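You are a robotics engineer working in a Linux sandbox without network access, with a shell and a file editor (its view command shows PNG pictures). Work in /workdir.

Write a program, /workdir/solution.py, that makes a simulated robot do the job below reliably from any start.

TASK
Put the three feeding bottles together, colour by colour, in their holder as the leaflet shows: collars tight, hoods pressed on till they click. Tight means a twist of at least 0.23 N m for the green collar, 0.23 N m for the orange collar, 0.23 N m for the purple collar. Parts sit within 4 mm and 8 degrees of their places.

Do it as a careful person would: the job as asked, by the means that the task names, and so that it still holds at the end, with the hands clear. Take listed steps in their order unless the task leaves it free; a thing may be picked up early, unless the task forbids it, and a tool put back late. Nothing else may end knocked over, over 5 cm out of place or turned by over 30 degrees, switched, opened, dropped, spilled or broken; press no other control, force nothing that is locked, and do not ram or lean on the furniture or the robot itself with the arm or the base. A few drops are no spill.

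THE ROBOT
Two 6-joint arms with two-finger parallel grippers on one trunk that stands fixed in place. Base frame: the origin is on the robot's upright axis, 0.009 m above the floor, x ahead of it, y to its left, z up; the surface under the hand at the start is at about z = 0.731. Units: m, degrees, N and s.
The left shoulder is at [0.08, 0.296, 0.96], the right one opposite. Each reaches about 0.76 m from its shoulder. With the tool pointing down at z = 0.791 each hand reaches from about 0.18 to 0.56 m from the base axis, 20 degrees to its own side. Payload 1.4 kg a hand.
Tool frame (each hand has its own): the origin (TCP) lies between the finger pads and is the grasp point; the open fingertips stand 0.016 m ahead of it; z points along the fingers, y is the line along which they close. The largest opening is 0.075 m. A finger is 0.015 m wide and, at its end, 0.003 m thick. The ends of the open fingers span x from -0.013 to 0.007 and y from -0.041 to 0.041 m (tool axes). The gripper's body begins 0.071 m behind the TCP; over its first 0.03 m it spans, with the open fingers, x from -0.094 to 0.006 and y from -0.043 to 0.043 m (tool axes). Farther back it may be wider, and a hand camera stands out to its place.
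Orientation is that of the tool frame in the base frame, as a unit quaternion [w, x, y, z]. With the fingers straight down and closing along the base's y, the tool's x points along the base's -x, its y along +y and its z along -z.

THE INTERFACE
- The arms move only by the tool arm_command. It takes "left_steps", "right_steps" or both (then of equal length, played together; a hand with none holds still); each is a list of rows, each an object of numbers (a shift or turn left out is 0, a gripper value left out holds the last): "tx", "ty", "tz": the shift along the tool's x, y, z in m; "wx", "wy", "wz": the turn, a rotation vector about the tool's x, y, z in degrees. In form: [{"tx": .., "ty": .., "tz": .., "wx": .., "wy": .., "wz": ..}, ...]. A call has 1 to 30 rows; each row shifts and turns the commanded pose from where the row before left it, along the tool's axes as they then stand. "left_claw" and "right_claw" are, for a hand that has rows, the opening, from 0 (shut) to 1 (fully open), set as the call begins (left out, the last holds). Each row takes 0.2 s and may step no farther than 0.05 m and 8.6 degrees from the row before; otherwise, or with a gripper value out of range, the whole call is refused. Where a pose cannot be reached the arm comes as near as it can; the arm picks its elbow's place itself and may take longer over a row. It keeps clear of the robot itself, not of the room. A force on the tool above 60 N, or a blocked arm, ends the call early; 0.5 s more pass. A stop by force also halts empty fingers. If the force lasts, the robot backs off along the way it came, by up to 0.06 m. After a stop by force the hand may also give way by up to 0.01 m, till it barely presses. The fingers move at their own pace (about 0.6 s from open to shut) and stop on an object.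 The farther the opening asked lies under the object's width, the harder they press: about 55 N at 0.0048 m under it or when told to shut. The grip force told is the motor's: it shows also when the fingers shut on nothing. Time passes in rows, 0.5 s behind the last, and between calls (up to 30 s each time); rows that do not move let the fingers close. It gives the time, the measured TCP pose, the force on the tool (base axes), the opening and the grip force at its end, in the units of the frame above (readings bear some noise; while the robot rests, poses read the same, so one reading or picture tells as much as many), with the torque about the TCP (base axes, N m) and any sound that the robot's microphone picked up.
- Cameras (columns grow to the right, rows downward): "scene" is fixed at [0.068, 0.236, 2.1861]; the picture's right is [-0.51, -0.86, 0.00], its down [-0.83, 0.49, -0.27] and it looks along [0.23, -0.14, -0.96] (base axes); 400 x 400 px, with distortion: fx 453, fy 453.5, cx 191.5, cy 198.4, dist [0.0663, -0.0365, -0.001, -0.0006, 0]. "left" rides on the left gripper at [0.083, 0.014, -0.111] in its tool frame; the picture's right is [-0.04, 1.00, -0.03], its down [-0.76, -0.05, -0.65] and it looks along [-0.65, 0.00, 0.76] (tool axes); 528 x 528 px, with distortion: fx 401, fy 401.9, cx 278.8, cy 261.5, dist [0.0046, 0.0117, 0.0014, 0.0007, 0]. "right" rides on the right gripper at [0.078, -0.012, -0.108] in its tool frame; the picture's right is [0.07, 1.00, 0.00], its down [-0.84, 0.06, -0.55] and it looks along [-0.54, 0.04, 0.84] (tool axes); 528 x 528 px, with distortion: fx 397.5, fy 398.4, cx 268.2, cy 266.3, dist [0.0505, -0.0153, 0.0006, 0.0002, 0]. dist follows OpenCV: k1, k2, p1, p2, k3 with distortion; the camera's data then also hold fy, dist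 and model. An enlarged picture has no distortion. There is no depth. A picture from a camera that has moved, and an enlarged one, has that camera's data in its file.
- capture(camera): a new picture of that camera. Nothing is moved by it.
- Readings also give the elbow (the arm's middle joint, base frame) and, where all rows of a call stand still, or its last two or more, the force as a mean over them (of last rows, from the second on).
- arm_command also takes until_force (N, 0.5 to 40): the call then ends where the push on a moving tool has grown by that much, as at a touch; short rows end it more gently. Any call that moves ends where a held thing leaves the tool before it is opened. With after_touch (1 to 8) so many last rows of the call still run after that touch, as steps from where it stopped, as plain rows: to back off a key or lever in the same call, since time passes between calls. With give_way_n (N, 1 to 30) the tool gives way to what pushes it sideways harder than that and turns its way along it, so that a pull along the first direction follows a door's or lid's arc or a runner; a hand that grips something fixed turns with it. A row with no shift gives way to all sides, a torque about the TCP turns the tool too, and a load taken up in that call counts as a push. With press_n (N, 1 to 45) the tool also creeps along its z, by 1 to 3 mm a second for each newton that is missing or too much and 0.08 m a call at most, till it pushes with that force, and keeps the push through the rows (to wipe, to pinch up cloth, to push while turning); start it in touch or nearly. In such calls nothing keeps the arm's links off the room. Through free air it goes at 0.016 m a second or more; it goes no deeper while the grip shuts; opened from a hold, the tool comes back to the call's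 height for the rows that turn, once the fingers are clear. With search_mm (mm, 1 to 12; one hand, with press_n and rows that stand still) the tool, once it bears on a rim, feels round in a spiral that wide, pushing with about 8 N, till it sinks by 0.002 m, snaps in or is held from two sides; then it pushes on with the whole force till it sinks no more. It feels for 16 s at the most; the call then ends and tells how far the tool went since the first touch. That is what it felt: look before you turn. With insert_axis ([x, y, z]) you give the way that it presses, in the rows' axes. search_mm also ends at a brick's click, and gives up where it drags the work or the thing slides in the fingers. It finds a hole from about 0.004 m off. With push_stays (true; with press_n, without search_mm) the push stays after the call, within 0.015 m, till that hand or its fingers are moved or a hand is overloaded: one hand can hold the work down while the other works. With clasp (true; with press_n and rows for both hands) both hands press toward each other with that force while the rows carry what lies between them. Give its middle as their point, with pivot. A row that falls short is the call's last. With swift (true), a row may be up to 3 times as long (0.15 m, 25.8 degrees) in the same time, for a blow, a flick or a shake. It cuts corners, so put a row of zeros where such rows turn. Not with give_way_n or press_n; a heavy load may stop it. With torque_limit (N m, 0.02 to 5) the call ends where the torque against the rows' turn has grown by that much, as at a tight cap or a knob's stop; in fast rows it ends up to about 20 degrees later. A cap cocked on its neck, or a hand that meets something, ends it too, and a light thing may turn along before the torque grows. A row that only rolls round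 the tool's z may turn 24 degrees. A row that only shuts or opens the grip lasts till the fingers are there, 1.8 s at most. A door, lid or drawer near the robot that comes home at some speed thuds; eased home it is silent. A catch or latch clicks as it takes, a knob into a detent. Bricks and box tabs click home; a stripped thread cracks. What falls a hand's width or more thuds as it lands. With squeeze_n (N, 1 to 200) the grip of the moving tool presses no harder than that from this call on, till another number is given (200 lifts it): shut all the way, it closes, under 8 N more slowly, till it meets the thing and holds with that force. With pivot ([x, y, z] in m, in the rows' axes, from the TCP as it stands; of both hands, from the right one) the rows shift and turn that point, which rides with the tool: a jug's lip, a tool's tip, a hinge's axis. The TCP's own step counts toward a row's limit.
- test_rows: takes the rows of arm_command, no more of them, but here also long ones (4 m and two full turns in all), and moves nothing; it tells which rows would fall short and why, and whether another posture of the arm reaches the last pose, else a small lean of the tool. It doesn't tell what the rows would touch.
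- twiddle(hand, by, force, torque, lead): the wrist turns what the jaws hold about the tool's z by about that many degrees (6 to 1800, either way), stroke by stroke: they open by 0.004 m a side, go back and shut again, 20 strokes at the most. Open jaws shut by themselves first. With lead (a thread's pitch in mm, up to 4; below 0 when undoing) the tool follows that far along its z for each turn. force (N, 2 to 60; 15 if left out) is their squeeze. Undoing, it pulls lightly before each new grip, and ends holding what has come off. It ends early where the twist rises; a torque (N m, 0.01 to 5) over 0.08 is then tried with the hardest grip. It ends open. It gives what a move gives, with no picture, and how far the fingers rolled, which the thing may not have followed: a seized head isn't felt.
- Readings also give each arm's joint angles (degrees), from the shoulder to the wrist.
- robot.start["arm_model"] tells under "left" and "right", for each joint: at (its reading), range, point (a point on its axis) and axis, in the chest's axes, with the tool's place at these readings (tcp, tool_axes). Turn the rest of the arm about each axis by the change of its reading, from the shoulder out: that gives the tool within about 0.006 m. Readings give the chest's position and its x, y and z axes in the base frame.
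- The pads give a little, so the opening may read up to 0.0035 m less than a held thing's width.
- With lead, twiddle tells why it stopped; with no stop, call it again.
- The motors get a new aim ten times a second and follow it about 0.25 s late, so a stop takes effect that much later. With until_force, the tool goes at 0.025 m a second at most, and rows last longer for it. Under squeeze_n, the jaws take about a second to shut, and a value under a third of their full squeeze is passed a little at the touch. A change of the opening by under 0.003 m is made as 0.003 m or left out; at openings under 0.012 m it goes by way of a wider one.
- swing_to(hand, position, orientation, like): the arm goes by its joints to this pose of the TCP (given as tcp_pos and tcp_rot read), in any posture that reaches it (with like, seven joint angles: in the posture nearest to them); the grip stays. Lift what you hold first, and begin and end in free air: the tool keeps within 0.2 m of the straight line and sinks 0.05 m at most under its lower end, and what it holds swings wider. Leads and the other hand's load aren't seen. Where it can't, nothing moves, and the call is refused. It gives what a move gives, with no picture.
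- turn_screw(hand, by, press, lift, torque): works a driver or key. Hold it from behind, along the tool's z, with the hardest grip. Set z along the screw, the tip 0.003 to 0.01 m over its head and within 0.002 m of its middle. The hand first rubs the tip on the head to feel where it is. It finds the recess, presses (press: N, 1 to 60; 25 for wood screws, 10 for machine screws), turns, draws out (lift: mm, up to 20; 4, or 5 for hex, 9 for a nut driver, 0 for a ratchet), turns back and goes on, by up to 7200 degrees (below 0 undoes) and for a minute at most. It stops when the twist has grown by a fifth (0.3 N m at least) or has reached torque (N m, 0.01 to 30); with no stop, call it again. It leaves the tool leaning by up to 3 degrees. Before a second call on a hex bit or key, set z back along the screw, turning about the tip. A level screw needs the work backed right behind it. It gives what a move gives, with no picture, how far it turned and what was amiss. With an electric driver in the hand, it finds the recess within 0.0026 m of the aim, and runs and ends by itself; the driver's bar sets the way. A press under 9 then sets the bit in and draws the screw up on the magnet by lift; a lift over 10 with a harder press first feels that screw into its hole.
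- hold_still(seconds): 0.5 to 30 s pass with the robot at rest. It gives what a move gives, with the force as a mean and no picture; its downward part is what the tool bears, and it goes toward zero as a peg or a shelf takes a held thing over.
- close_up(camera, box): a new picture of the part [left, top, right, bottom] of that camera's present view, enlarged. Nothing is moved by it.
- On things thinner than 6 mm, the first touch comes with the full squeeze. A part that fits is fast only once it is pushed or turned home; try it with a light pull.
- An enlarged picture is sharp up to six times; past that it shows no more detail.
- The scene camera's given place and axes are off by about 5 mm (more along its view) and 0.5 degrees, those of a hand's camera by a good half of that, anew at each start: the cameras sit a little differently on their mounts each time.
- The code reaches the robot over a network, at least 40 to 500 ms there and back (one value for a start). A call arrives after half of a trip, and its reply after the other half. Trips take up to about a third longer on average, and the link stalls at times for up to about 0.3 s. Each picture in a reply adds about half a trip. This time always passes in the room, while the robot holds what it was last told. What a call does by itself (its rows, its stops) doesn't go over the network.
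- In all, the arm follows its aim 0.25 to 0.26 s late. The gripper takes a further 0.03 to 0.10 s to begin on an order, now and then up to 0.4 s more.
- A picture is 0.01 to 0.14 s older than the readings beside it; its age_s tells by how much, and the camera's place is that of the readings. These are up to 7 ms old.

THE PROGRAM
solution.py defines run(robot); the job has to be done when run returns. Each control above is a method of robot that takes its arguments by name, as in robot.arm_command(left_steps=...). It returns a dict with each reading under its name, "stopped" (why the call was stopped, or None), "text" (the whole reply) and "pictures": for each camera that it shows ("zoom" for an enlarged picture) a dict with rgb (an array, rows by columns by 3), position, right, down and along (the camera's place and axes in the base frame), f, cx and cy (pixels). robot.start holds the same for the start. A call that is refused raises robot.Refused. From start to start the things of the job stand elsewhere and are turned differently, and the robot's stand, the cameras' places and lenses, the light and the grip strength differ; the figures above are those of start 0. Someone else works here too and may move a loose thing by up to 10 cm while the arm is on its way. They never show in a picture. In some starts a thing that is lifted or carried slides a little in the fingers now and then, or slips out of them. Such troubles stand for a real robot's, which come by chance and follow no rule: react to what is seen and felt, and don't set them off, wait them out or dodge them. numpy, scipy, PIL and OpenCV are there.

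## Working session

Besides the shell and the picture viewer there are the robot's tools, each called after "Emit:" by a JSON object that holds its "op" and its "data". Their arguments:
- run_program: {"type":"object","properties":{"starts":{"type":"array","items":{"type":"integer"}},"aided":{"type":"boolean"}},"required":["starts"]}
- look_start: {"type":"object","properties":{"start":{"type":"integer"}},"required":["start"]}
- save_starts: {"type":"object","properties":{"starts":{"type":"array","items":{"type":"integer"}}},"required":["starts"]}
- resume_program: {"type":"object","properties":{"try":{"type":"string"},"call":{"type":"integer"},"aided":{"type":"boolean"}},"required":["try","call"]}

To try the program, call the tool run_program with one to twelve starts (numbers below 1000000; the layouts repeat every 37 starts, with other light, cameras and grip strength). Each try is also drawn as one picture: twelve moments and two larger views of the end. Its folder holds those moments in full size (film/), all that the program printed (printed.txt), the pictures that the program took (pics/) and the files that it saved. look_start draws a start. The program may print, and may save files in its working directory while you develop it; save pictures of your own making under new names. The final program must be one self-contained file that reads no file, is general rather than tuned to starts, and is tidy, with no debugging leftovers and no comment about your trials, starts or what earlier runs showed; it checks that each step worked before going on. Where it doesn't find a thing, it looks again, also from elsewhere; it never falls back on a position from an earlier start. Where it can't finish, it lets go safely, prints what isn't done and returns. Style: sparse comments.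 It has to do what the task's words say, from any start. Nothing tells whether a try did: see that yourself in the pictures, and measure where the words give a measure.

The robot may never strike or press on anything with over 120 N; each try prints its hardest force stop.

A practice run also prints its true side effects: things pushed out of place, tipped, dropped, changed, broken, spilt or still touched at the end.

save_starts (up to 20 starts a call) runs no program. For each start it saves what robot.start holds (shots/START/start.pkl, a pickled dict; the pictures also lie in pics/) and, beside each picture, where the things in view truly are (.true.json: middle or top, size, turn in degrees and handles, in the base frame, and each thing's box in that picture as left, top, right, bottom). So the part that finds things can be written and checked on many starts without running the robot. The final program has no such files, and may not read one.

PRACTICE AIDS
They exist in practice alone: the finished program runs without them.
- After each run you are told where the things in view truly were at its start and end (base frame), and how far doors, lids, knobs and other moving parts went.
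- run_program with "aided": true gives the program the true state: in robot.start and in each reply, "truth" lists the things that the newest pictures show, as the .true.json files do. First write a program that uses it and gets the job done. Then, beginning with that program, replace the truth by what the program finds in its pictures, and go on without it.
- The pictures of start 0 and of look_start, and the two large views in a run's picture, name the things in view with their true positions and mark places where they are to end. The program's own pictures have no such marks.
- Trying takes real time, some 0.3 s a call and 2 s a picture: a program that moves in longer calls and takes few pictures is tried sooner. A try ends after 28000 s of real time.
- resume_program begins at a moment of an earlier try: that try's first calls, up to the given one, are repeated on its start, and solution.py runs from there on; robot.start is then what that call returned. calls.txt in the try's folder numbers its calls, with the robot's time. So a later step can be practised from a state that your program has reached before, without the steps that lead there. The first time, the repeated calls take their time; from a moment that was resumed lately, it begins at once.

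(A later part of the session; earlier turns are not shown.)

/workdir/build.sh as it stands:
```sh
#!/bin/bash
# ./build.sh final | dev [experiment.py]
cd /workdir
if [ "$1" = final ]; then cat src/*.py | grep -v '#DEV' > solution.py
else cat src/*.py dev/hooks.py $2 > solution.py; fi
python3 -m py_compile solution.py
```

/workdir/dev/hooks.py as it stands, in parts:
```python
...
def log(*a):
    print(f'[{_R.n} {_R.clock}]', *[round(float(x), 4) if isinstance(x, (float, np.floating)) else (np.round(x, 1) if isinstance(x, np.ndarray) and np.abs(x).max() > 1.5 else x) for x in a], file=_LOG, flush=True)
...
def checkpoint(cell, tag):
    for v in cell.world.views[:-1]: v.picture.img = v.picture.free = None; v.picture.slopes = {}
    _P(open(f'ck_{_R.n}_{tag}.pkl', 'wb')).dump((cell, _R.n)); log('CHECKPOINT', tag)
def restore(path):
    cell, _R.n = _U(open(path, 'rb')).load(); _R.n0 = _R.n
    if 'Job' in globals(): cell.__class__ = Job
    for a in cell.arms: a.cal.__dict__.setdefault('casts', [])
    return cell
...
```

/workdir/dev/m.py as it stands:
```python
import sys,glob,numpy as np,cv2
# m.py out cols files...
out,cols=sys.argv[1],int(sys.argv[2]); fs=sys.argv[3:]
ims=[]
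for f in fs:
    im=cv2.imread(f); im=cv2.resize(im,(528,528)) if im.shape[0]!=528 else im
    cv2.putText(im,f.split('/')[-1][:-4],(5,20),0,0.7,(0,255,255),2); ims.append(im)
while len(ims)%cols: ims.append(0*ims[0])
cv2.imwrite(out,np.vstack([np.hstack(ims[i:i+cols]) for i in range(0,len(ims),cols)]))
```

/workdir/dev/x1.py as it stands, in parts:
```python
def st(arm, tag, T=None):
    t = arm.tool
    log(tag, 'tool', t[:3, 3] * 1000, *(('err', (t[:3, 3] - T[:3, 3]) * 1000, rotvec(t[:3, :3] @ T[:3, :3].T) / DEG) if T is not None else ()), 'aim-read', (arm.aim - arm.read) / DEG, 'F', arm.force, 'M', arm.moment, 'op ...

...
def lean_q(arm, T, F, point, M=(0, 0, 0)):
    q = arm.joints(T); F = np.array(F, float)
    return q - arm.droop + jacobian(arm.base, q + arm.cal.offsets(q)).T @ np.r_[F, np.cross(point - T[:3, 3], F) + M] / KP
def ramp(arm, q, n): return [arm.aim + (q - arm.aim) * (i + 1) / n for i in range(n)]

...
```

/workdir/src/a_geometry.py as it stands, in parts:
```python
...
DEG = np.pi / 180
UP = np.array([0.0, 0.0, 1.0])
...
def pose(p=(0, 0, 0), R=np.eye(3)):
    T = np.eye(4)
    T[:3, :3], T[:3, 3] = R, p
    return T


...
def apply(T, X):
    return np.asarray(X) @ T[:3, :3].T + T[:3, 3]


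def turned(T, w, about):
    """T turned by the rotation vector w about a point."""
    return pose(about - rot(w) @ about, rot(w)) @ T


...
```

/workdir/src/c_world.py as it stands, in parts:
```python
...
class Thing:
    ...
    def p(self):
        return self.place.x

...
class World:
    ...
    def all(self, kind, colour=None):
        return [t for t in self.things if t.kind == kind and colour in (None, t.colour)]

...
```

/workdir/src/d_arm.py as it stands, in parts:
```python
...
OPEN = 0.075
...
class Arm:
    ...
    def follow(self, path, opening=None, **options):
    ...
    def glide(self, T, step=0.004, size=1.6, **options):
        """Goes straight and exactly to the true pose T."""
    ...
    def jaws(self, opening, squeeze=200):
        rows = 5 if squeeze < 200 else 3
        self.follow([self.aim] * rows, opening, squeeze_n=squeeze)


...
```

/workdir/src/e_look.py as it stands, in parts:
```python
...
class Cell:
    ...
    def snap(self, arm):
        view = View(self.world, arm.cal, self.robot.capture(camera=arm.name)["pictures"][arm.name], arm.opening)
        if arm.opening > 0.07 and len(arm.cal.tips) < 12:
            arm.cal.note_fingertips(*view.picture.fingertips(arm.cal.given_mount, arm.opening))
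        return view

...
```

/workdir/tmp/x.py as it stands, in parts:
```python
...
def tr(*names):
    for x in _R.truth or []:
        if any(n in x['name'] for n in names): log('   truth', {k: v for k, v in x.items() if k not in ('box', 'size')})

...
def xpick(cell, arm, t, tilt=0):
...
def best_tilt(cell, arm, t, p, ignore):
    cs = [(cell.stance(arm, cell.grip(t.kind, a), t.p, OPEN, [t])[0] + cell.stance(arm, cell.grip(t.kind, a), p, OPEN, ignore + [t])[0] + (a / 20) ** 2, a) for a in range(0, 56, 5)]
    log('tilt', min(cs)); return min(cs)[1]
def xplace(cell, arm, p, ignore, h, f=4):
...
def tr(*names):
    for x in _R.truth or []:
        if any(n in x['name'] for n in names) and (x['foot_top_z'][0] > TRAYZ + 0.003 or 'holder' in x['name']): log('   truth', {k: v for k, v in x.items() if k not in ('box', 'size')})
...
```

```bash
cd /workdir && ./L 013_start12 | sed 's/tool \[[^]]*\]//; s/aim-read \[[^]]*\]//' | sed -E 's/(settle \[[^]]*\]).*/\1/; s/([0-9]\.[0-9][0-9])[0-9]([] ])/\1\2/g' | grep -v 'truth {green feed\|truth {orange'; python3 dev/m.py tmp/a.png 4 $(ls runs/013_start12/held_*.png | sort -V)
```

```text
[94 180.8] tilt (np.float64(1.0073305776771582), 20)
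[94 180.8] cost 0.0 [14.7 21.5 109.8 33. 1.7 0.1]
[96 185.7] hover  err [0.7 -2.2 -4.7] [0.29 1.43 -1.10]  F [2.2 1. 0.9] M [-0.03 0.03 0.] open 75.0 0.0
[97 188.5] settle [-2.1 0.5 -1.7]
[98 190.9] settle [0.6 -0.2 -2.3]
[99 193.4] settle [-0.1 -0. -1.6]
[100 195.8] settle [2.4 0.7 0.4]
[102 199.9] down  err [1.3 0.2 6.5] [0.25 -1.00 0.00]  F [-0.6 0.5 -0.1] M [-0.01 0.01 0.02] open 75.0 0.1
[103 203.4] down  err [-0.1 0. 6.3] [0.13 -0.91 -0.01]  F [-0.2 -0.4 0.] M [-0.02 0.01 0.01] open 75.0 0.1
[104 206.8] shut  err [0. -0.2 6.3] [0.13 -0.91 -0.01]  F [-1. -1. 0.9] M [-0.03 0.02 0.] open 39.6 26.2
[105 210.6] up  err [-2.3 -1.2 -5.8] [-0.18 0.66 -0.00]  F [0.8 -0.5 -1.2] M [-0.01 0. 0.01] open 39.6 26.7
[106 210.6] held purple bottle 0.93 0.7571 shift [-0.25 -0.23 0.04] turn [-0.36 0.05 0.13]
[106 210.6] cost 0.0 [-40.8 50.7 59.2 53.3 0.7 -0.9]
[109 221.4] settle [-2.7 2.3 -9.1]
[110 224.1] settle [-1.4 1.4 -5.4]
[111 226.5] settle [-0.2 0.6 -2.8]
[112 228.9] settle [0.74 -0.99 0.34]
[113 228.9] held purple bottle 0.8607 0.7589 shift [1.18 0.05 -0.20] turn [0.02 -0.76 -0.00]
[114 232.6] settle [0.8 0.1 8.7]
[115 235.2] settle [1.4 -0.6 11.3]
[116 239.9] down 0.01  err [1.1 -1. 23.4] [-0.64 -0.72 0.02]  F [-1. 0. -0.5] M [0.01 -0.01 0.03] open 39.2 26.6
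[117 243.7] down 0  err [0.1 0.5 7.6] [-0.19 -0.16 0.07]  F [-1. 0.2 -0.8] M [0.02 0.1 -0.04] open 39.2 27.0
[118 246.6] push  err [-0.66 0.95 -0.89] [0.4 0.32 -0.11]  F [-0.2 1.5 1.9] M [0.03 -0.05 0.02] open 39.2 26.6
[119 246.6] held purple bottle 0.8487 0.7553 shift [-0.04 -0.04 -0.14] turn [0.06 -0.30 -0.02]
[119 246.6] truth {bottle holder, [0.424, 0.044, 0.75], yaw: -78.0, tilt: 0, foot_top_z: [0.742, 0.77]}
[119 246.6] truth {purple feeding bottle, [0.44, -0.037, 0.80], yaw: 39.0, tilt: 0, foot_top_z: [0.75, 0.85]}
[123 255.9] tilt (np.float64(1.1103934465394847), 5)
[123 255.9] cost 1.0 [21.1 13.8 143.7 23.7 5.1 45.]
[125 263.6] hover  err [8.1 -0.3 7.7] [-0.41 -1.12 -1.20]  F [1.7 0. 0.9] M [-0.03 0.04 0.01] open 75.0 0.2
[126 266.4] settle [5.7 2. 0.7]
[127 269.1] settle [2.5 0.5 0.3]
[128 271.5] settle [-0.09 0.04 0.19]
[130 275.4] down  err [1.1 0. 1.5] [-0.01 -0.05 -0.01]  F [0.1 -0.5 0.8] M [-0.04 -0.01 0.] open 75.0 0.1
[131 278.8] down  err [-0.42 -0.53 1.15] [0.12 0.16 -0.09]  F [-0.8 -0.9 0.2] M [0.03 0.01 0.01] open 75.0 0.0
[132 283.8] shut  err [-0.32 -0.41 1.20] [0.09 0.00 -0.10]  F [0.1 0.3 0.4] M [-0.03 0.05 0.02] open 22.0 7.5
[133 287.6] up  err [1.9 1.1 0.5] [0.19 -0.31 -0.28]  F [-0.6 -0.1 0.] M [0.01 0. 0.] open 21.8 7.1
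[134 287.6] held nipple 0.3878 0.5909 shift [-0.3 2.4 -0.6] turn [-3.5 -2.9 0.3]
[134 287.6] truth {silicone nipple, [0.253, 0.364, 0.82], yaw: -174.0, tilt: 1, foot_top_z: [0.805, 0.85]}
[134 287.6] cost 0.05 [-26.2 37.1 77.8 64.5 1.5 -0.7]
[137 298.4] settle [-1. 1.9 5.1]
[138 300.8] settle [0.20 -0.12 -0.53]
[139 300.8] held nipple 0.2031 0.6023 shift [-2.2 -8.9 -8.1] turn [-0.65 0.17 0.05]
[139 300.8] truth {silicone nipple, [0.408, 0.126, 0.90], yaw: 93.0, tilt: 0, foot_top_z: [0.879, 0.92]}
[140 304.5] settle [1.1 -0.1 2.3]
[141 306.9] settle [0.6 0.1 -1.8]
[142 309.8] down 0.00  err [0.1 -0.3 6.7] [-0.00 -0.09 0.16]  F [0.7 -0.2 0.9] M [0.01 0.02 0.02] open 21.8 6.8
[143 312.8] down 0  err [0.6 -0.6 2.4] [-0.07 -0.43 -0.05]  F [-0.7 -1.1 0.5] M [-0.02 0.02 -0.02] open 21.8 7.2
[144 315.6] push  err [0.12 -0.53 0.35] [0.14 -0.01 -0.04]  F [-1.6 0.7 3.4] M [-0.03 -0.06 0.01] open 21.8 7.3
[145 315.6] held nipple 0.5172 0.6333 shift [-13.9 -1.7 28.3] turn [-3.2 -4.5 0.3]
[145 315.6] truth {silicone nipple, [0.408, 0.125, 0.87], yaw: 93.0, tilt: 0, foot_top_z: [0.853, 0.89]}
[149 324.7] truth {silicone nipple, [0.408, 0.125, 0.87], yaw: 93.0, tilt: 0, foot_top_z: [0.853, 0.89]}
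[149 324.7] truth {purple feeding bottle, [0.44, -0.037, 0.80], yaw: 39.0, tilt: 0, foot_top_z: [0.75, 0.85]}
[149 324.7] tilt (np.float64(2.2411757440077107), 25)
[149 324.7] cost 0.6787 [-9.1 10.3 150.8 2.4 -12.5 -32.3]
[151 330.3] hover  err [-0.5 0.3 3.9] [0.85 0.69 0.37]  F [0. -0.7 1.3] M [0.03 0.02 -0.01] open 74.8 0.1
[152 333.1] settle [-1.7 1.3 -1.1]
[153 335.5] settle [-0.53 -0.62 -1.11]
[154 338.0] settle [1.5 -0.9 0.3]
[155 340.4] settle [0.47 0.21 0.37]
[157 344.4] down  err [-1.04 0.52 0.40] [0.07 0.2 -0.15]  F [0.4 -0.4 0.5] M [0. 0.01 -0.03] open 74.8 0.0
[158 347.9] down  err [-0.21 0.26 -0.30] [0.03 -0.02 0.08]  F [-0.2 0.4 -0.6] M [-0.02 0.04 0.01] open 74.8 0.0
[159 353.4] shut  err [-0.11 0.26 -0.30] [0.03 -0.02 0.08]  F [-0.3 -0.5 0.5] M [0.01 -0.02 0.01] open 21.8 7.9
[160 357.2] up  err [-0.74 -0.25 -1.42] [0.01 -0.11 -0.00]  F [0.3 0.2 -1.3] M [-0.02 0. -0.02] open 21.8 7.2
[161 357.2] held nipple 0.3874 0.6477 shift [2.1 -2.5 -2.4] turn [4.9 0.3 -2.3]
[161 357.2] truth {silicone nipple, [0.408, 0.125, 0.87], yaw: 93.0, tilt: 0, foot_top_z: [0.853, 0.89]}
[161 357.2] truth {silicone nipple, [0.293, 0.243, 0.82], yaw: 34.0, tilt: 0, foot_top_z: [0.804, 0.84]}
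[161 357.2] cost 0.0 [-40.9 45. 66.4 47.8 1.2 -0.8]
[164 367.4] settle [-1.11 -0.78 0.52]
[165 369.8] settle [-0.59 -0.86 -0.83]
[166 372.3] settle [-0.16 0.52 -1.09]
[167 374.7] settle [-0.66 0.22 0.09]
[168 374.7] held nipple 0.37 0.7222 shift [1.4 3. 5.2] turn [-0.26 0.01 0.12]
[168 374.7] truth {silicone nipple, [0.408, 0.125, 0.87], yaw: 93.0, tilt: 0, foot_top_z: [0.853, 0.89]}
[168 374.7] truth {silicone nipple, [0.439, -0.037, 0.89], yaw: 37.0, tilt: 0, foot_top_z: [0.875, 0.92]}
[169 378.4] settle [0.9 0.1 3.9]
[170 380.8] settle [1.23 -0.72 1.07]
[171 383.9] down 0.00  err [-0.4 0.2 7.5] [-0.06 0.01 0.05]  F [-1.1 -1. 0.4] M [0.05 -0.01 0.03] open 21.8 6.8
[172 386.9] down 0  err [1.1 -1.5 6.4] [-0.40 -0.62 -0.10]  F [0.4 0.4 -0.3] M [0.02 0. -0.01] open 21.8 7.4
[173 389.7] push  err [0.2 -1.1 2.8] [-0.04 -0.37 -0.13]  F [-2.1 1.1 3.6] M [-0.05 0.03 -0.02] open 21.8 7.6
[174 389.7] held nipple 0.31 0.7011 shift [6.9 4.8 -5.5] turn [-1.5 3. 0.7]
[174 389.7] truth {silicone nipple, [0.408, 0.125, 0.87], yaw: 93.0, tilt: 0, foot_top_z: [0.853, 0.89]}
[174 389.7] truth {silicone nipple, [0.441, -0.038, 0.87], yaw: 37.0, tilt: 0, foot_top_z: [0.853, 0.89]}
[178 399.2] truth {silicone nipple, [0.408, 0.125, 0.87], yaw: 93.0, tilt: 0, foot_top_z: [0.853, 0.89]}
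[178 399.2] truth {purple feeding bottle, [0.441, -0.038, 0.80], yaw: 39.0, tilt: 0, foot_top_z: [0.75, 0.85]}
[178 399.2] truth {silicone nipple, [0.441, -0.038, 0.87], yaw: 37.0, tilt: 0, foot_top_z: [0.853, 0.89]}
[180 406.5] CHECKPOINT nip
[180 406.5] tilt (np.float64(0.25), 10)
[180 406.5] cost 0.0 [18.5 31.7 116. 20.2 1.9 1.8]
[182 410.6] hover  err [5.6 -2. 9.1] [-0.07 -0.78 -0.92]  F [0. -0.2 1.1] M [-0.06 -0.01 -0.06] open 75.0 0.0
[183 413.4] settle [-0.81 -0.03 1.27]
[184 415.9] settle [-1.3 -0.4 -2.5]
[185 418.3] settle [-1.7 -0.9 -2.7]
[186 420.7] settle [-1.6 -0.8 -1.3]
[188 424.8] down  err [1.6 0.9 5.] [0.24 -0.73 0.09]  F [-0.7 0.1 -1.1] M [0.02 -0.01 0.02] open 75.0 0.1
[189 428.0] down  err [3.2 1.6 6.1] [0.38 -0.84 0.11]  F [0.2 -0.5 0.] M [0.04 -0.02 -0.02] open 75.0 0.2
[190 429.6] shut  err [3.3 1.4 6.3] [0.38 -0.84 0.11]  F [-0.3 0.9 1.3] M [-0.05 0.04 0.] open 50.4 54.6
[191 433.5] up  err [-0.7 0.3 -2.4] [-0.14 0.24 -0.03]  F [0.6 -0.1 -0.9] M [0.02 0. 0.02] open 50.4 54.6
[192 433.5] held purple collar 0.8578 0.7926 shift [0.73 0.35 -0.35] turn [0.17 0.68 -0.03]
[192 433.5] truth {purple collar, [0.387, -0.191, 0.80], yaw: 70.0, tilt: 1, foot_top_z: [0.796, 0.81]}
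[192 433.5] cost 0.0 [34.6 43.5 66.9 55.4 2.7 1.9]
[195 442.5] settle [0.2 -0.6 -2.9]
[196 444.9] settle [-0.45 0.97 -0.66]
[197 447.4] settle [-0.7 -0. 1.5]
[198 449.8] settle [-0.85 0.47 0.34]
[199 449.8] held purple collar 0.8597 0.7926 shift [0.03 0.04 -0.06] turn [0.10 -0.07 -0.02]
[199 449.8] truth {purple collar, [0.441, -0.037, 0.92], yaw: 87.0, tilt: 1, foot_top_z: [0.916, 0.93]}
[200 453.5] settle [-0.88 -1.17 -0.97]
[201 456.0] settle [1.5 0.5 3.7]
[202 461.4] down 0.0275  err [0.3 -0.3 26.] [-0.07 0.20 -0.03]  F [1. 1.2 1.] M [-0.01 0.03 -0.01] open 50.2 54.7
[203 466.4] down 0  err [-0.83 -0.48 1.08] [-0.09 0.2 0.07]  F [1.7 -0.1 0.5] M [-0.05 0.02 0.] open 50.2 54.2
[204 469.3] push  err [-0.91 -0.5 -0.10] [-0.18 0.17 -0.18]  F [-0.9 -1.6 2.4] M [-0.03 -0.03 -0.01] open 50.2 54.9
[205 469.3] held purple collar 0.5568 0.7979 shift [-0.91 -0.27 1.23] turn [0.74 -0.28 -0.15]
[205 469.3] truth {purple collar, [0.441, -0.037, 0.86], yaw: 87.0, tilt: 0, foot_top_z: [0.85, 0.87]}
[205 469.3] truth {silicone nipple, [0.408, 0.125, 0.87], yaw: 93.0, tilt: 0, foot_top_z: [0.853, 0.89]}
[205 469.3] truth {purple feeding bottle, [0.441, -0.037, 0.80], yaw: 38.0, tilt: 0, foot_top_z: [0.75, 0.85]}
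[205 469.3] truth {silicone nipple, [0.441, -0.037, 0.87], yaw: 36.0, tilt: 0, foot_top_z: [0.853, 0.89]}
[205 469.3] CHECKPOINT col
[205 469.3] cpu 7.1094
```

View /workdir/tmp/a.png

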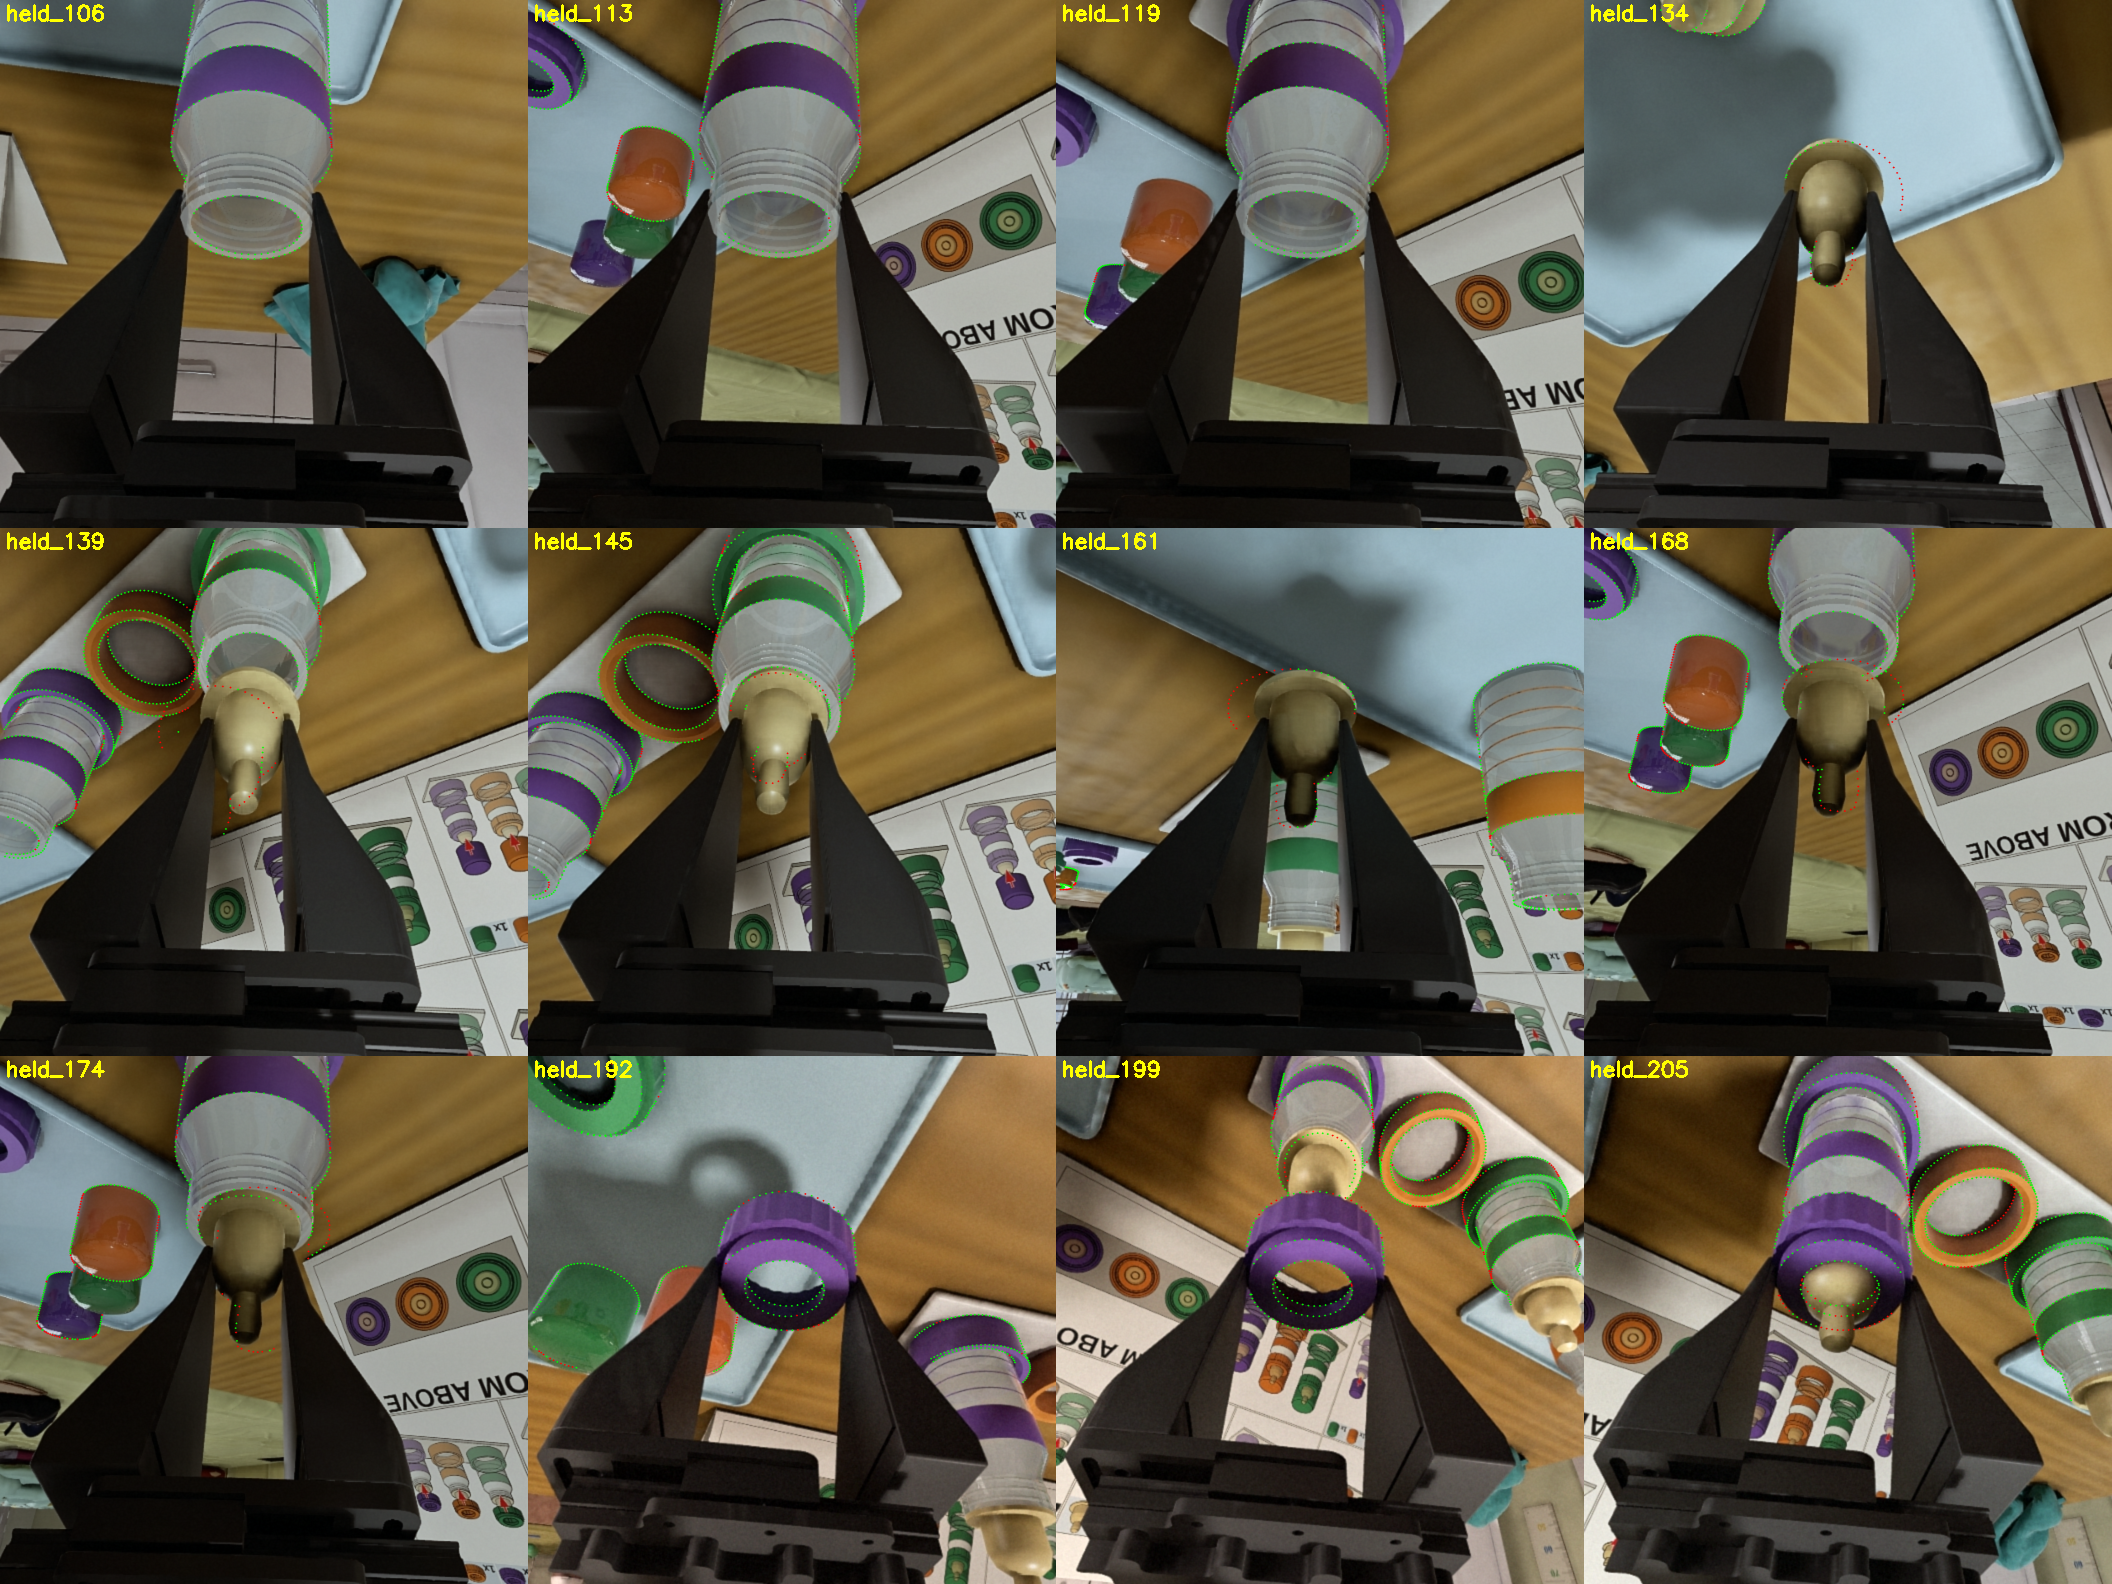

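```bash
cd /workdir && cat >> dev/x1.py <<'E'
def brief(*names):
    out = []
    for x in _R.truth or []:
        if any(n in x['name'] for n in names): out.append(f"{x['name'].split()[-1]} {x['centre'][:2]} z{x['foot_top_z'][0]} yaw{x['yaw']} tilt{x['tilt']} " + str({k: v for k, v in x.items() if k not in ('name', 'centre', 'yaw', 'tilt', 'foot_top_z', 'size', 'box')} or ''))
    log('   T', *out)
def twist(arm, T, c, a0, a1, f, step=6, side=(0, 0, 0)):
    n = int(abs(a1 - a0) / step) + 1
    path = [lean_q(arm, turned(T, UP * a * DEG, c), side - UP * f, c) for a in np.linspace(a0, a1, n + 1)[1:]]
    arm.follow(path + path[-1:])
E
cat dev/x1.py > tmp/x.py; cat >> tmp/x.py <<'E'
def experiment(robot):
    cell = restore('/workdir/runs/013_start12/ck_205_col.pkl'); w = cell.world; arm = cell.right; s = w.scale
    T = arm.tool; c = apply(T @ arm.load.T, UP * 0.01); a = 0; arm.load = None
    for k in range(6):
        f = 20
        Ta = turned(T, UP * a * DEG, c)
        arm.follow(ramp(arm, lean_q(arm, Ta, -UP * f, c), 4))
        while a > -80:
            twist(arm, T, c, a, a - 40, f); a -= 40; st(arm, f'tw {k} {a}', turned(T, UP * a * DEG, c))
            if a % 80 == 0: cell.snap(arm); brief('purple feed', 'purple col', 'holder')
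        Ta = turned(T, UP * a * DEG, c)
        arm.follow(ramp(arm, lean_q(arm, Ta, -UP * 0, c), 4)); arm.glide(Ta, size=1.0); arm.jaws(OPEN)
        twist(arm, T, c, a, 80, 0, 8); a = 80; T = pose(-UP * 0.001) @ T
        arm.glide(turned(T, UP * a * DEG, c)); st(arm, 'back', turned(T, UP * a * DEG, c)); arm.jaws(0)
        checkpoint(cell, f's{k}')
E
./build.sh dev tmp/x.py
```

```text
(no output)
```

Emit:
{"op": "resume_program", "data": {"try": "013_start12", "call": 205, "aided": true}}

```text
start 12: the program ran to its end; ended at 633 s after 75 calls; force stops 0; side effects: feed bottle purple is still touched; feed teat2 is still touched; picture: runs/014_start12/film.png
truly, at the start (base frame, m): bottle holder middle [0.424, 0.044, 0.758], turned -78.0 degrees; green feeding bottle middle [0.379, 0.325, 0.799], turned -20.0 degrees; silicone nipple middle [0.251, 0.362, 0.768], turned -174.0 degrees; orange feeding bottle middle [0.425, 0.27, 0.799], turned -177.0 degrees; silicone nipple middle [0.277, 0.304, 0.768], turned -50.0 degrees; purple feeding bottle middle [0.411, 0.402, 0.799], turned 100.0 degrees; silicone nipple middle [0.293, 0.244, 0.768], turned 34.0 degrees; green collar middle [0.372, -0.281, 0.756], turned 0.0 degrees; green hood middle [0.513, -0.268, 0.77], turned -101.0 degrees; orange collar middle [0.413, -0.357, 0.756], turned -156.0 degrees; orange hood middle [0.484, -0.21, 0.77], turned 122.0 degrees; purple collar middle [0.391, -0.19, 0.756], turned 71.0 degrees; purple hood middle [0.525, -0.347, 0.77], turned 175.0 degrees; bottle tray middle [0.343, 0.328, 0.748], turned -81.0 degrees; collar tray middle [0.451, -0.28, 0.748], turned -85.0 degrees
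truly, at the end (base frame, m): bottle holder middle [0.425, 0.045, 0.758], turned -78.0 degrees; green feeding bottle middle [0.407, 0.126, 0.804], turned -56.0 degrees; silicone nipple middle [0.407, 0.125, 0.875], turned 94.0 degrees; orange feeding bottle middle [0.425, 0.27, 0.799], turned -177.0 degrees; silicone nipple middle [0.277, 0.304, 0.768], turned -50.0 degrees; purple feeding bottle middle [0.446, -0.036, 0.806], turned 9.0 degrees; silicone nipple middle [0.443, -0.039, 0.879], turned -79.0 degrees; green collar middle [0.355, -0.296, 0.756], turned 4.0 degrees; green hood middle [0.501, -0.271, 0.77], turned -98.0 degrees; orange collar middle [0.402, -0.37, 0.756], turned -150.0 degrees; orange hood middle [0.466, -0.216, 0.77], turned 127.0 degrees; purple collar middle [0.362, -0.199, 0.756], turned 108.0 degrees; purple hood middle [0.517, -0.349, 0.77], turned 178.0 degrees; bottle set leaflet middle [0.695, 0.065, 0.875], turned -84.0 degrees; collar tray middle [0.433, -0.287, 0.748], turned -80.0 degrees; bottle tray middle [0.343, 0.328, 0.748], turned -81.0 degrees
```

```bash
cd /workdir && ./L 014_start12 | sed 's/tool \[[^]]*\]//' | head -12; sed -n '178,194p;203,208p' runs/014_start12/calls.txt | tr '\n' ';'; echo; sed -n '178,194p' runs/013_start12/calls.txt | tr '\n' ';'; head -3 runs/013_start12/calls.txt runs/014_start12/calls.txt
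```

```text
[207 474.1] tw 0 -40  err [13. 6.2 -3.8] [1.2 -2.8 1.3] aim-read [-0.1 5.1 3.4 3.2 -0.8 -1.3] F [1.3 -0.5 17.9] M [0.01 0.09 0.05] open 0.0 36.3
[208 476.6] tw 0 -80  err [12.1 4.7 -3.9] [1. -2.8 0.8] aim-read [-0. 5.5 2.8 3.2 -0.9 -1.] F [-0.8 -1. 14.8] M [0.04 0.06 0.05] open 0.0 36.3
[209 476.6] T holder [0.424, 0.044] z0.742 yaw-78.0 tilt0 bottle [0.44, -0.038] z0.75 yaw41.0 tilt0 collar [0.362, -0.199] z0.746 yaw108.0 tilt0 
[214 490.8] back  err [1.8 -0.8 7.7] [0.263 -0.727 -0.44] aim-read [0.046 0.259 0.363 -0.516 0.379 0.306] F [0. -0.2 -0.1] M [-0.01 -0.02 0.01] open 75.0 0.1
[215 492.6] CHECKPOINT s0
[217 496.7] tw 1 40  err [-0.5 -2.3 3.5] [-0.4 -0.3 2.3] aim-read [-0.1 6.2 3.3 -1.6 0.7 -2.1] F [1. -0.4 21.] M [-0.06 0.12 0.18] open 16.9 54.5
[218 499.1] tw 1 0  err [-1.6 -3.2 3.2] [-0.8 0.4 2.2] aim-read [-0.1 5.7 4.2 -2.3 -0.3 -2.1] F [0.3 -0.2 21.] M [-0.02 0.03 0.16] open 16.9 55.1
[219 499.1] T holder [0.423, 0.044] z0.742 yaw-79.0 tilt0 bottle [0.44, -0.037] z0.75 yaw-38.0 tilt0 collar [0.362, -0.199] z0.746 yaw108.0 tilt0 
[220 502.1] tw 1 -40  err [-3.7 -2.5 3.1] [-0.8 0.5 2.8] aim-read [-0.3 6. 3.6 -1.6 -1.1 -2.7] F [-0.1 -1. 22.] M [-0.06 0.13 0.18] open 16.9 54.9
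[221 504.5] tw 1 -80  err [-3.7 -1.7 3.] [-0.4 0.5 2.4] aim-read [-0.2 6.2 3.2 -1.2 -1.5 -2.4] F [-0.7 0.1 19.6] M [-0.05 0.12 0.13] open 16.9 55.0
[222 504.5] T holder [0.423, 0.044] z0.742 yaw-79.0 tilt0 bottle [0.44, -0.037] z0.75 yaw-113.0 tilt0 collar [0.362, -0.199] z0.746 yaw108.0 tilt0 
[227 518.6] back  err [2.2 0.8 7.9] [0.401 -0.967 -0.213] aim-read [-0.097 0.274 0.366 -0.269 0.399 0.223] F [-0.1 -1.9 -1.1] M [-0.02 -0.03 -0.01] open 75.0 0.0
178 399.3 s capture;179 400.0 s test_rows;180 406.3 s arm_command;181 406.7 s test_rows;182 410.4 s arm_command;183 413.2 s arm_command;184 415.6 s arm_command;185 418.1 s arm_command;186 420.5 s arm_command;187 420.8 s capture;188 424.5 s arm_command;189 427.7 s arm_command;190 429.5 s arm_command;191 433.4 s arm_command;192 433.7 s capture;193 434.5 s test_rows;194 438.7 s arm_command;203 466.7 s arm_command;204 469.6 s arm_command;205 469.9 s capture;206 471.7 s arm_command;207 474.1 s arm_command;208 476.6 s arm_command;
178 399.5 s capture;179 400.2 s test_rows;180 406.5 s arm_command;181 406.9 s test_rows;182 410.6 s arm_command;183 413.4 s arm_command;184 415.9 s arm_command;185 418.3 s arm_command;186 420.7 s arm_command;187 421.0 s capture;188 424.8 s arm_command;189 428.0 s arm_command;190 429.6 s arm_command;191 433.5 s arm_command;192 433.8 s capture;193 434.6 s test_rows;194 438.6 s arm_command;==> runs/013_start12/calls.txt <==
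1 0.9 s swing_to
2 1.9 s swing_to
3 2.3 s test_rows

==> runs/014_start12/calls.txt <==
1 0.9 s swing_to
2 1.9 s swing_to
3 2.3 s test_rows
```

View /workdir/runs/014_start12/film.png

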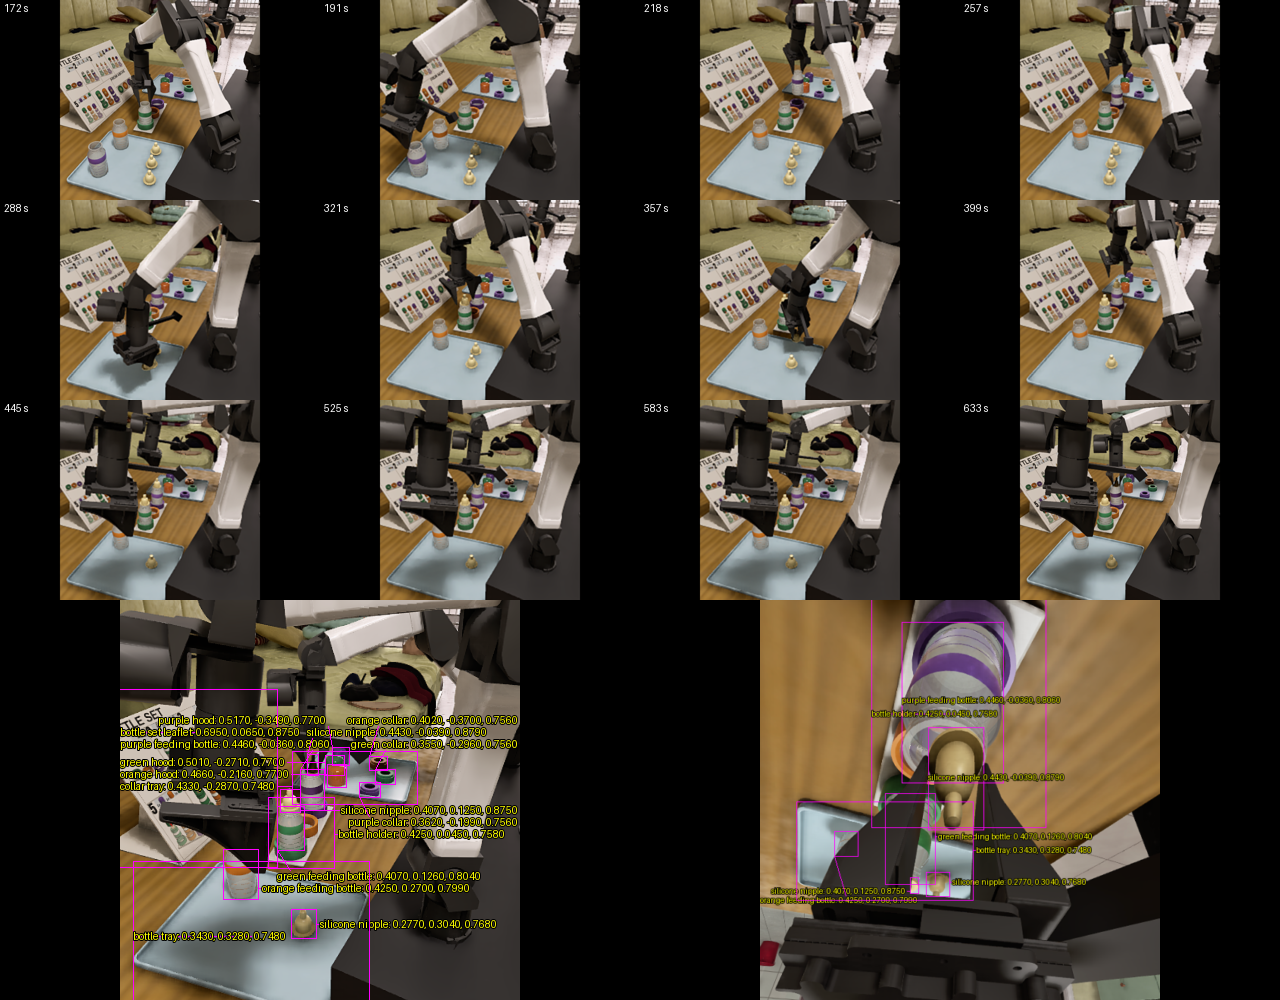

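```bash
cd /workdir && python3 - <<'E'
s=open('tmp/x.py').read()
s=s.replace("""ck_205_col.pkl'); w = cell.world; arm = cell.right; s = w.scale
""","""ck_180_nip.pkl'); w = cell.world; arm = cell.right; s = w.scale
    pb = w.all('bottle', 'purple')[0]; brief('tray', 'collar')
    t = w.all('collar', 'purple')[0]; p = lambda: pb.p + UP * 0.093 * s
    xpick(cell, arm, t, best_tilt(cell, arm, t, p(), [pb] + w.all('nipple'))); brief('tray', 'collar')
    assert arm.opening > 0.04
    T = xplace(cell, arm, p, [pb] + w.all('nipple'), 0.055, 5); tr('nipple', 'feed')
    checkpoint(cell, 'col')
""")
open('tmp/x.py','w').write(s)
E
./build.sh dev tmp/x.py
```

```text
(no output)
```

Emit:
{"op": "resume_program", "data": {"try": "013_start12", "call": 180, "aided": true}}

```text
start 12: the program ran to its end; ended at 623 s after 97 calls; force stops 0; side effects: feed collar purple is still touched; picture: runs/015_start12/film.png
truly, at the start (base frame, m): bottle holder middle [0.424, 0.044, 0.758], turned -78.0 degrees; green feeding bottle middle [0.379, 0.325, 0.799], turned -20.0 degrees; silicone nipple middle [0.251, 0.362, 0.768], turned -174.0 degrees; orange feeding bottle middle [0.425, 0.27, 0.799], turned -177.0 degrees; silicone nipple middle [0.277, 0.304, 0.768], turned -50.0 degrees; purple feeding bottle middle [0.411, 0.402, 0.799], turned 100.0 degrees; silicone nipple middle [0.293, 0.244, 0.768], turned 34.0 degrees; green collar middle [0.372, -0.281, 0.756], turned 0.0 degrees; green hood middle [0.513, -0.268, 0.77], turned -101.0 degrees; orange collar middle [0.413, -0.357, 0.756], turned -156.0 degrees; orange hood middle [0.484, -0.21, 0.77], turned 122.0 degrees; purple collar middle [0.391, -0.19, 0.756], turned 71.0 degrees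; purple hood middle [0.525, -0.347, 0.77], turned 175.0 degrees; bottle tray middle [0.343, 0.328, 0.748], turned -81.0 degrees; collar tray middle [0.451, -0.28, 0.748], turned -85.0 degrees
truly, at the end (base frame, m): bottle holder middle [0.424, 0.045, 0.758], turned -78.0 degrees; green feeding bottle middle [0.408, 0.126, 0.804], turned -57.0 degrees; silicone nipple middle [0.408, 0.125, 0.875], turned 97.0 degrees; orange feeding bottle middle [0.425, 0.27, 0.799], turned -177.0 degrees; silicone nipple middle [0.277, 0.304, 0.768], turned -50.0 degrees; purple feeding bottle middle [0.442, -0.037, 0.804], turned 27.0 degrees; silicone nipple middle [0.443, -0.037, 0.876], turned 18.0 degrees; green collar middle [0.372, -0.281, 0.756], turned 0.0 degrees; green hood middle [0.513, -0.268, 0.77], turned -101.0 degrees; orange collar middle [0.413, -0.357, 0.756], turned -156.0 degrees; orange hood middle [0.484, -0.21, 0.77], turned 122.0 degrees; purple collar middle [0.443, -0.036, 0.855], turned -69.0 degrees; purple hood middle [0.525, -0.347, 0.77], turned 175.0 degrees; bottle set leaflet middle [0.695, 0.065, 0.875], turned -84.0 degrees; collar tray middle [0.451, -0.28, 0.748], turned -85.0 degrees; bottle tray middle [0.343, 0.328, 0.748], turned -81.0 degrees
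```

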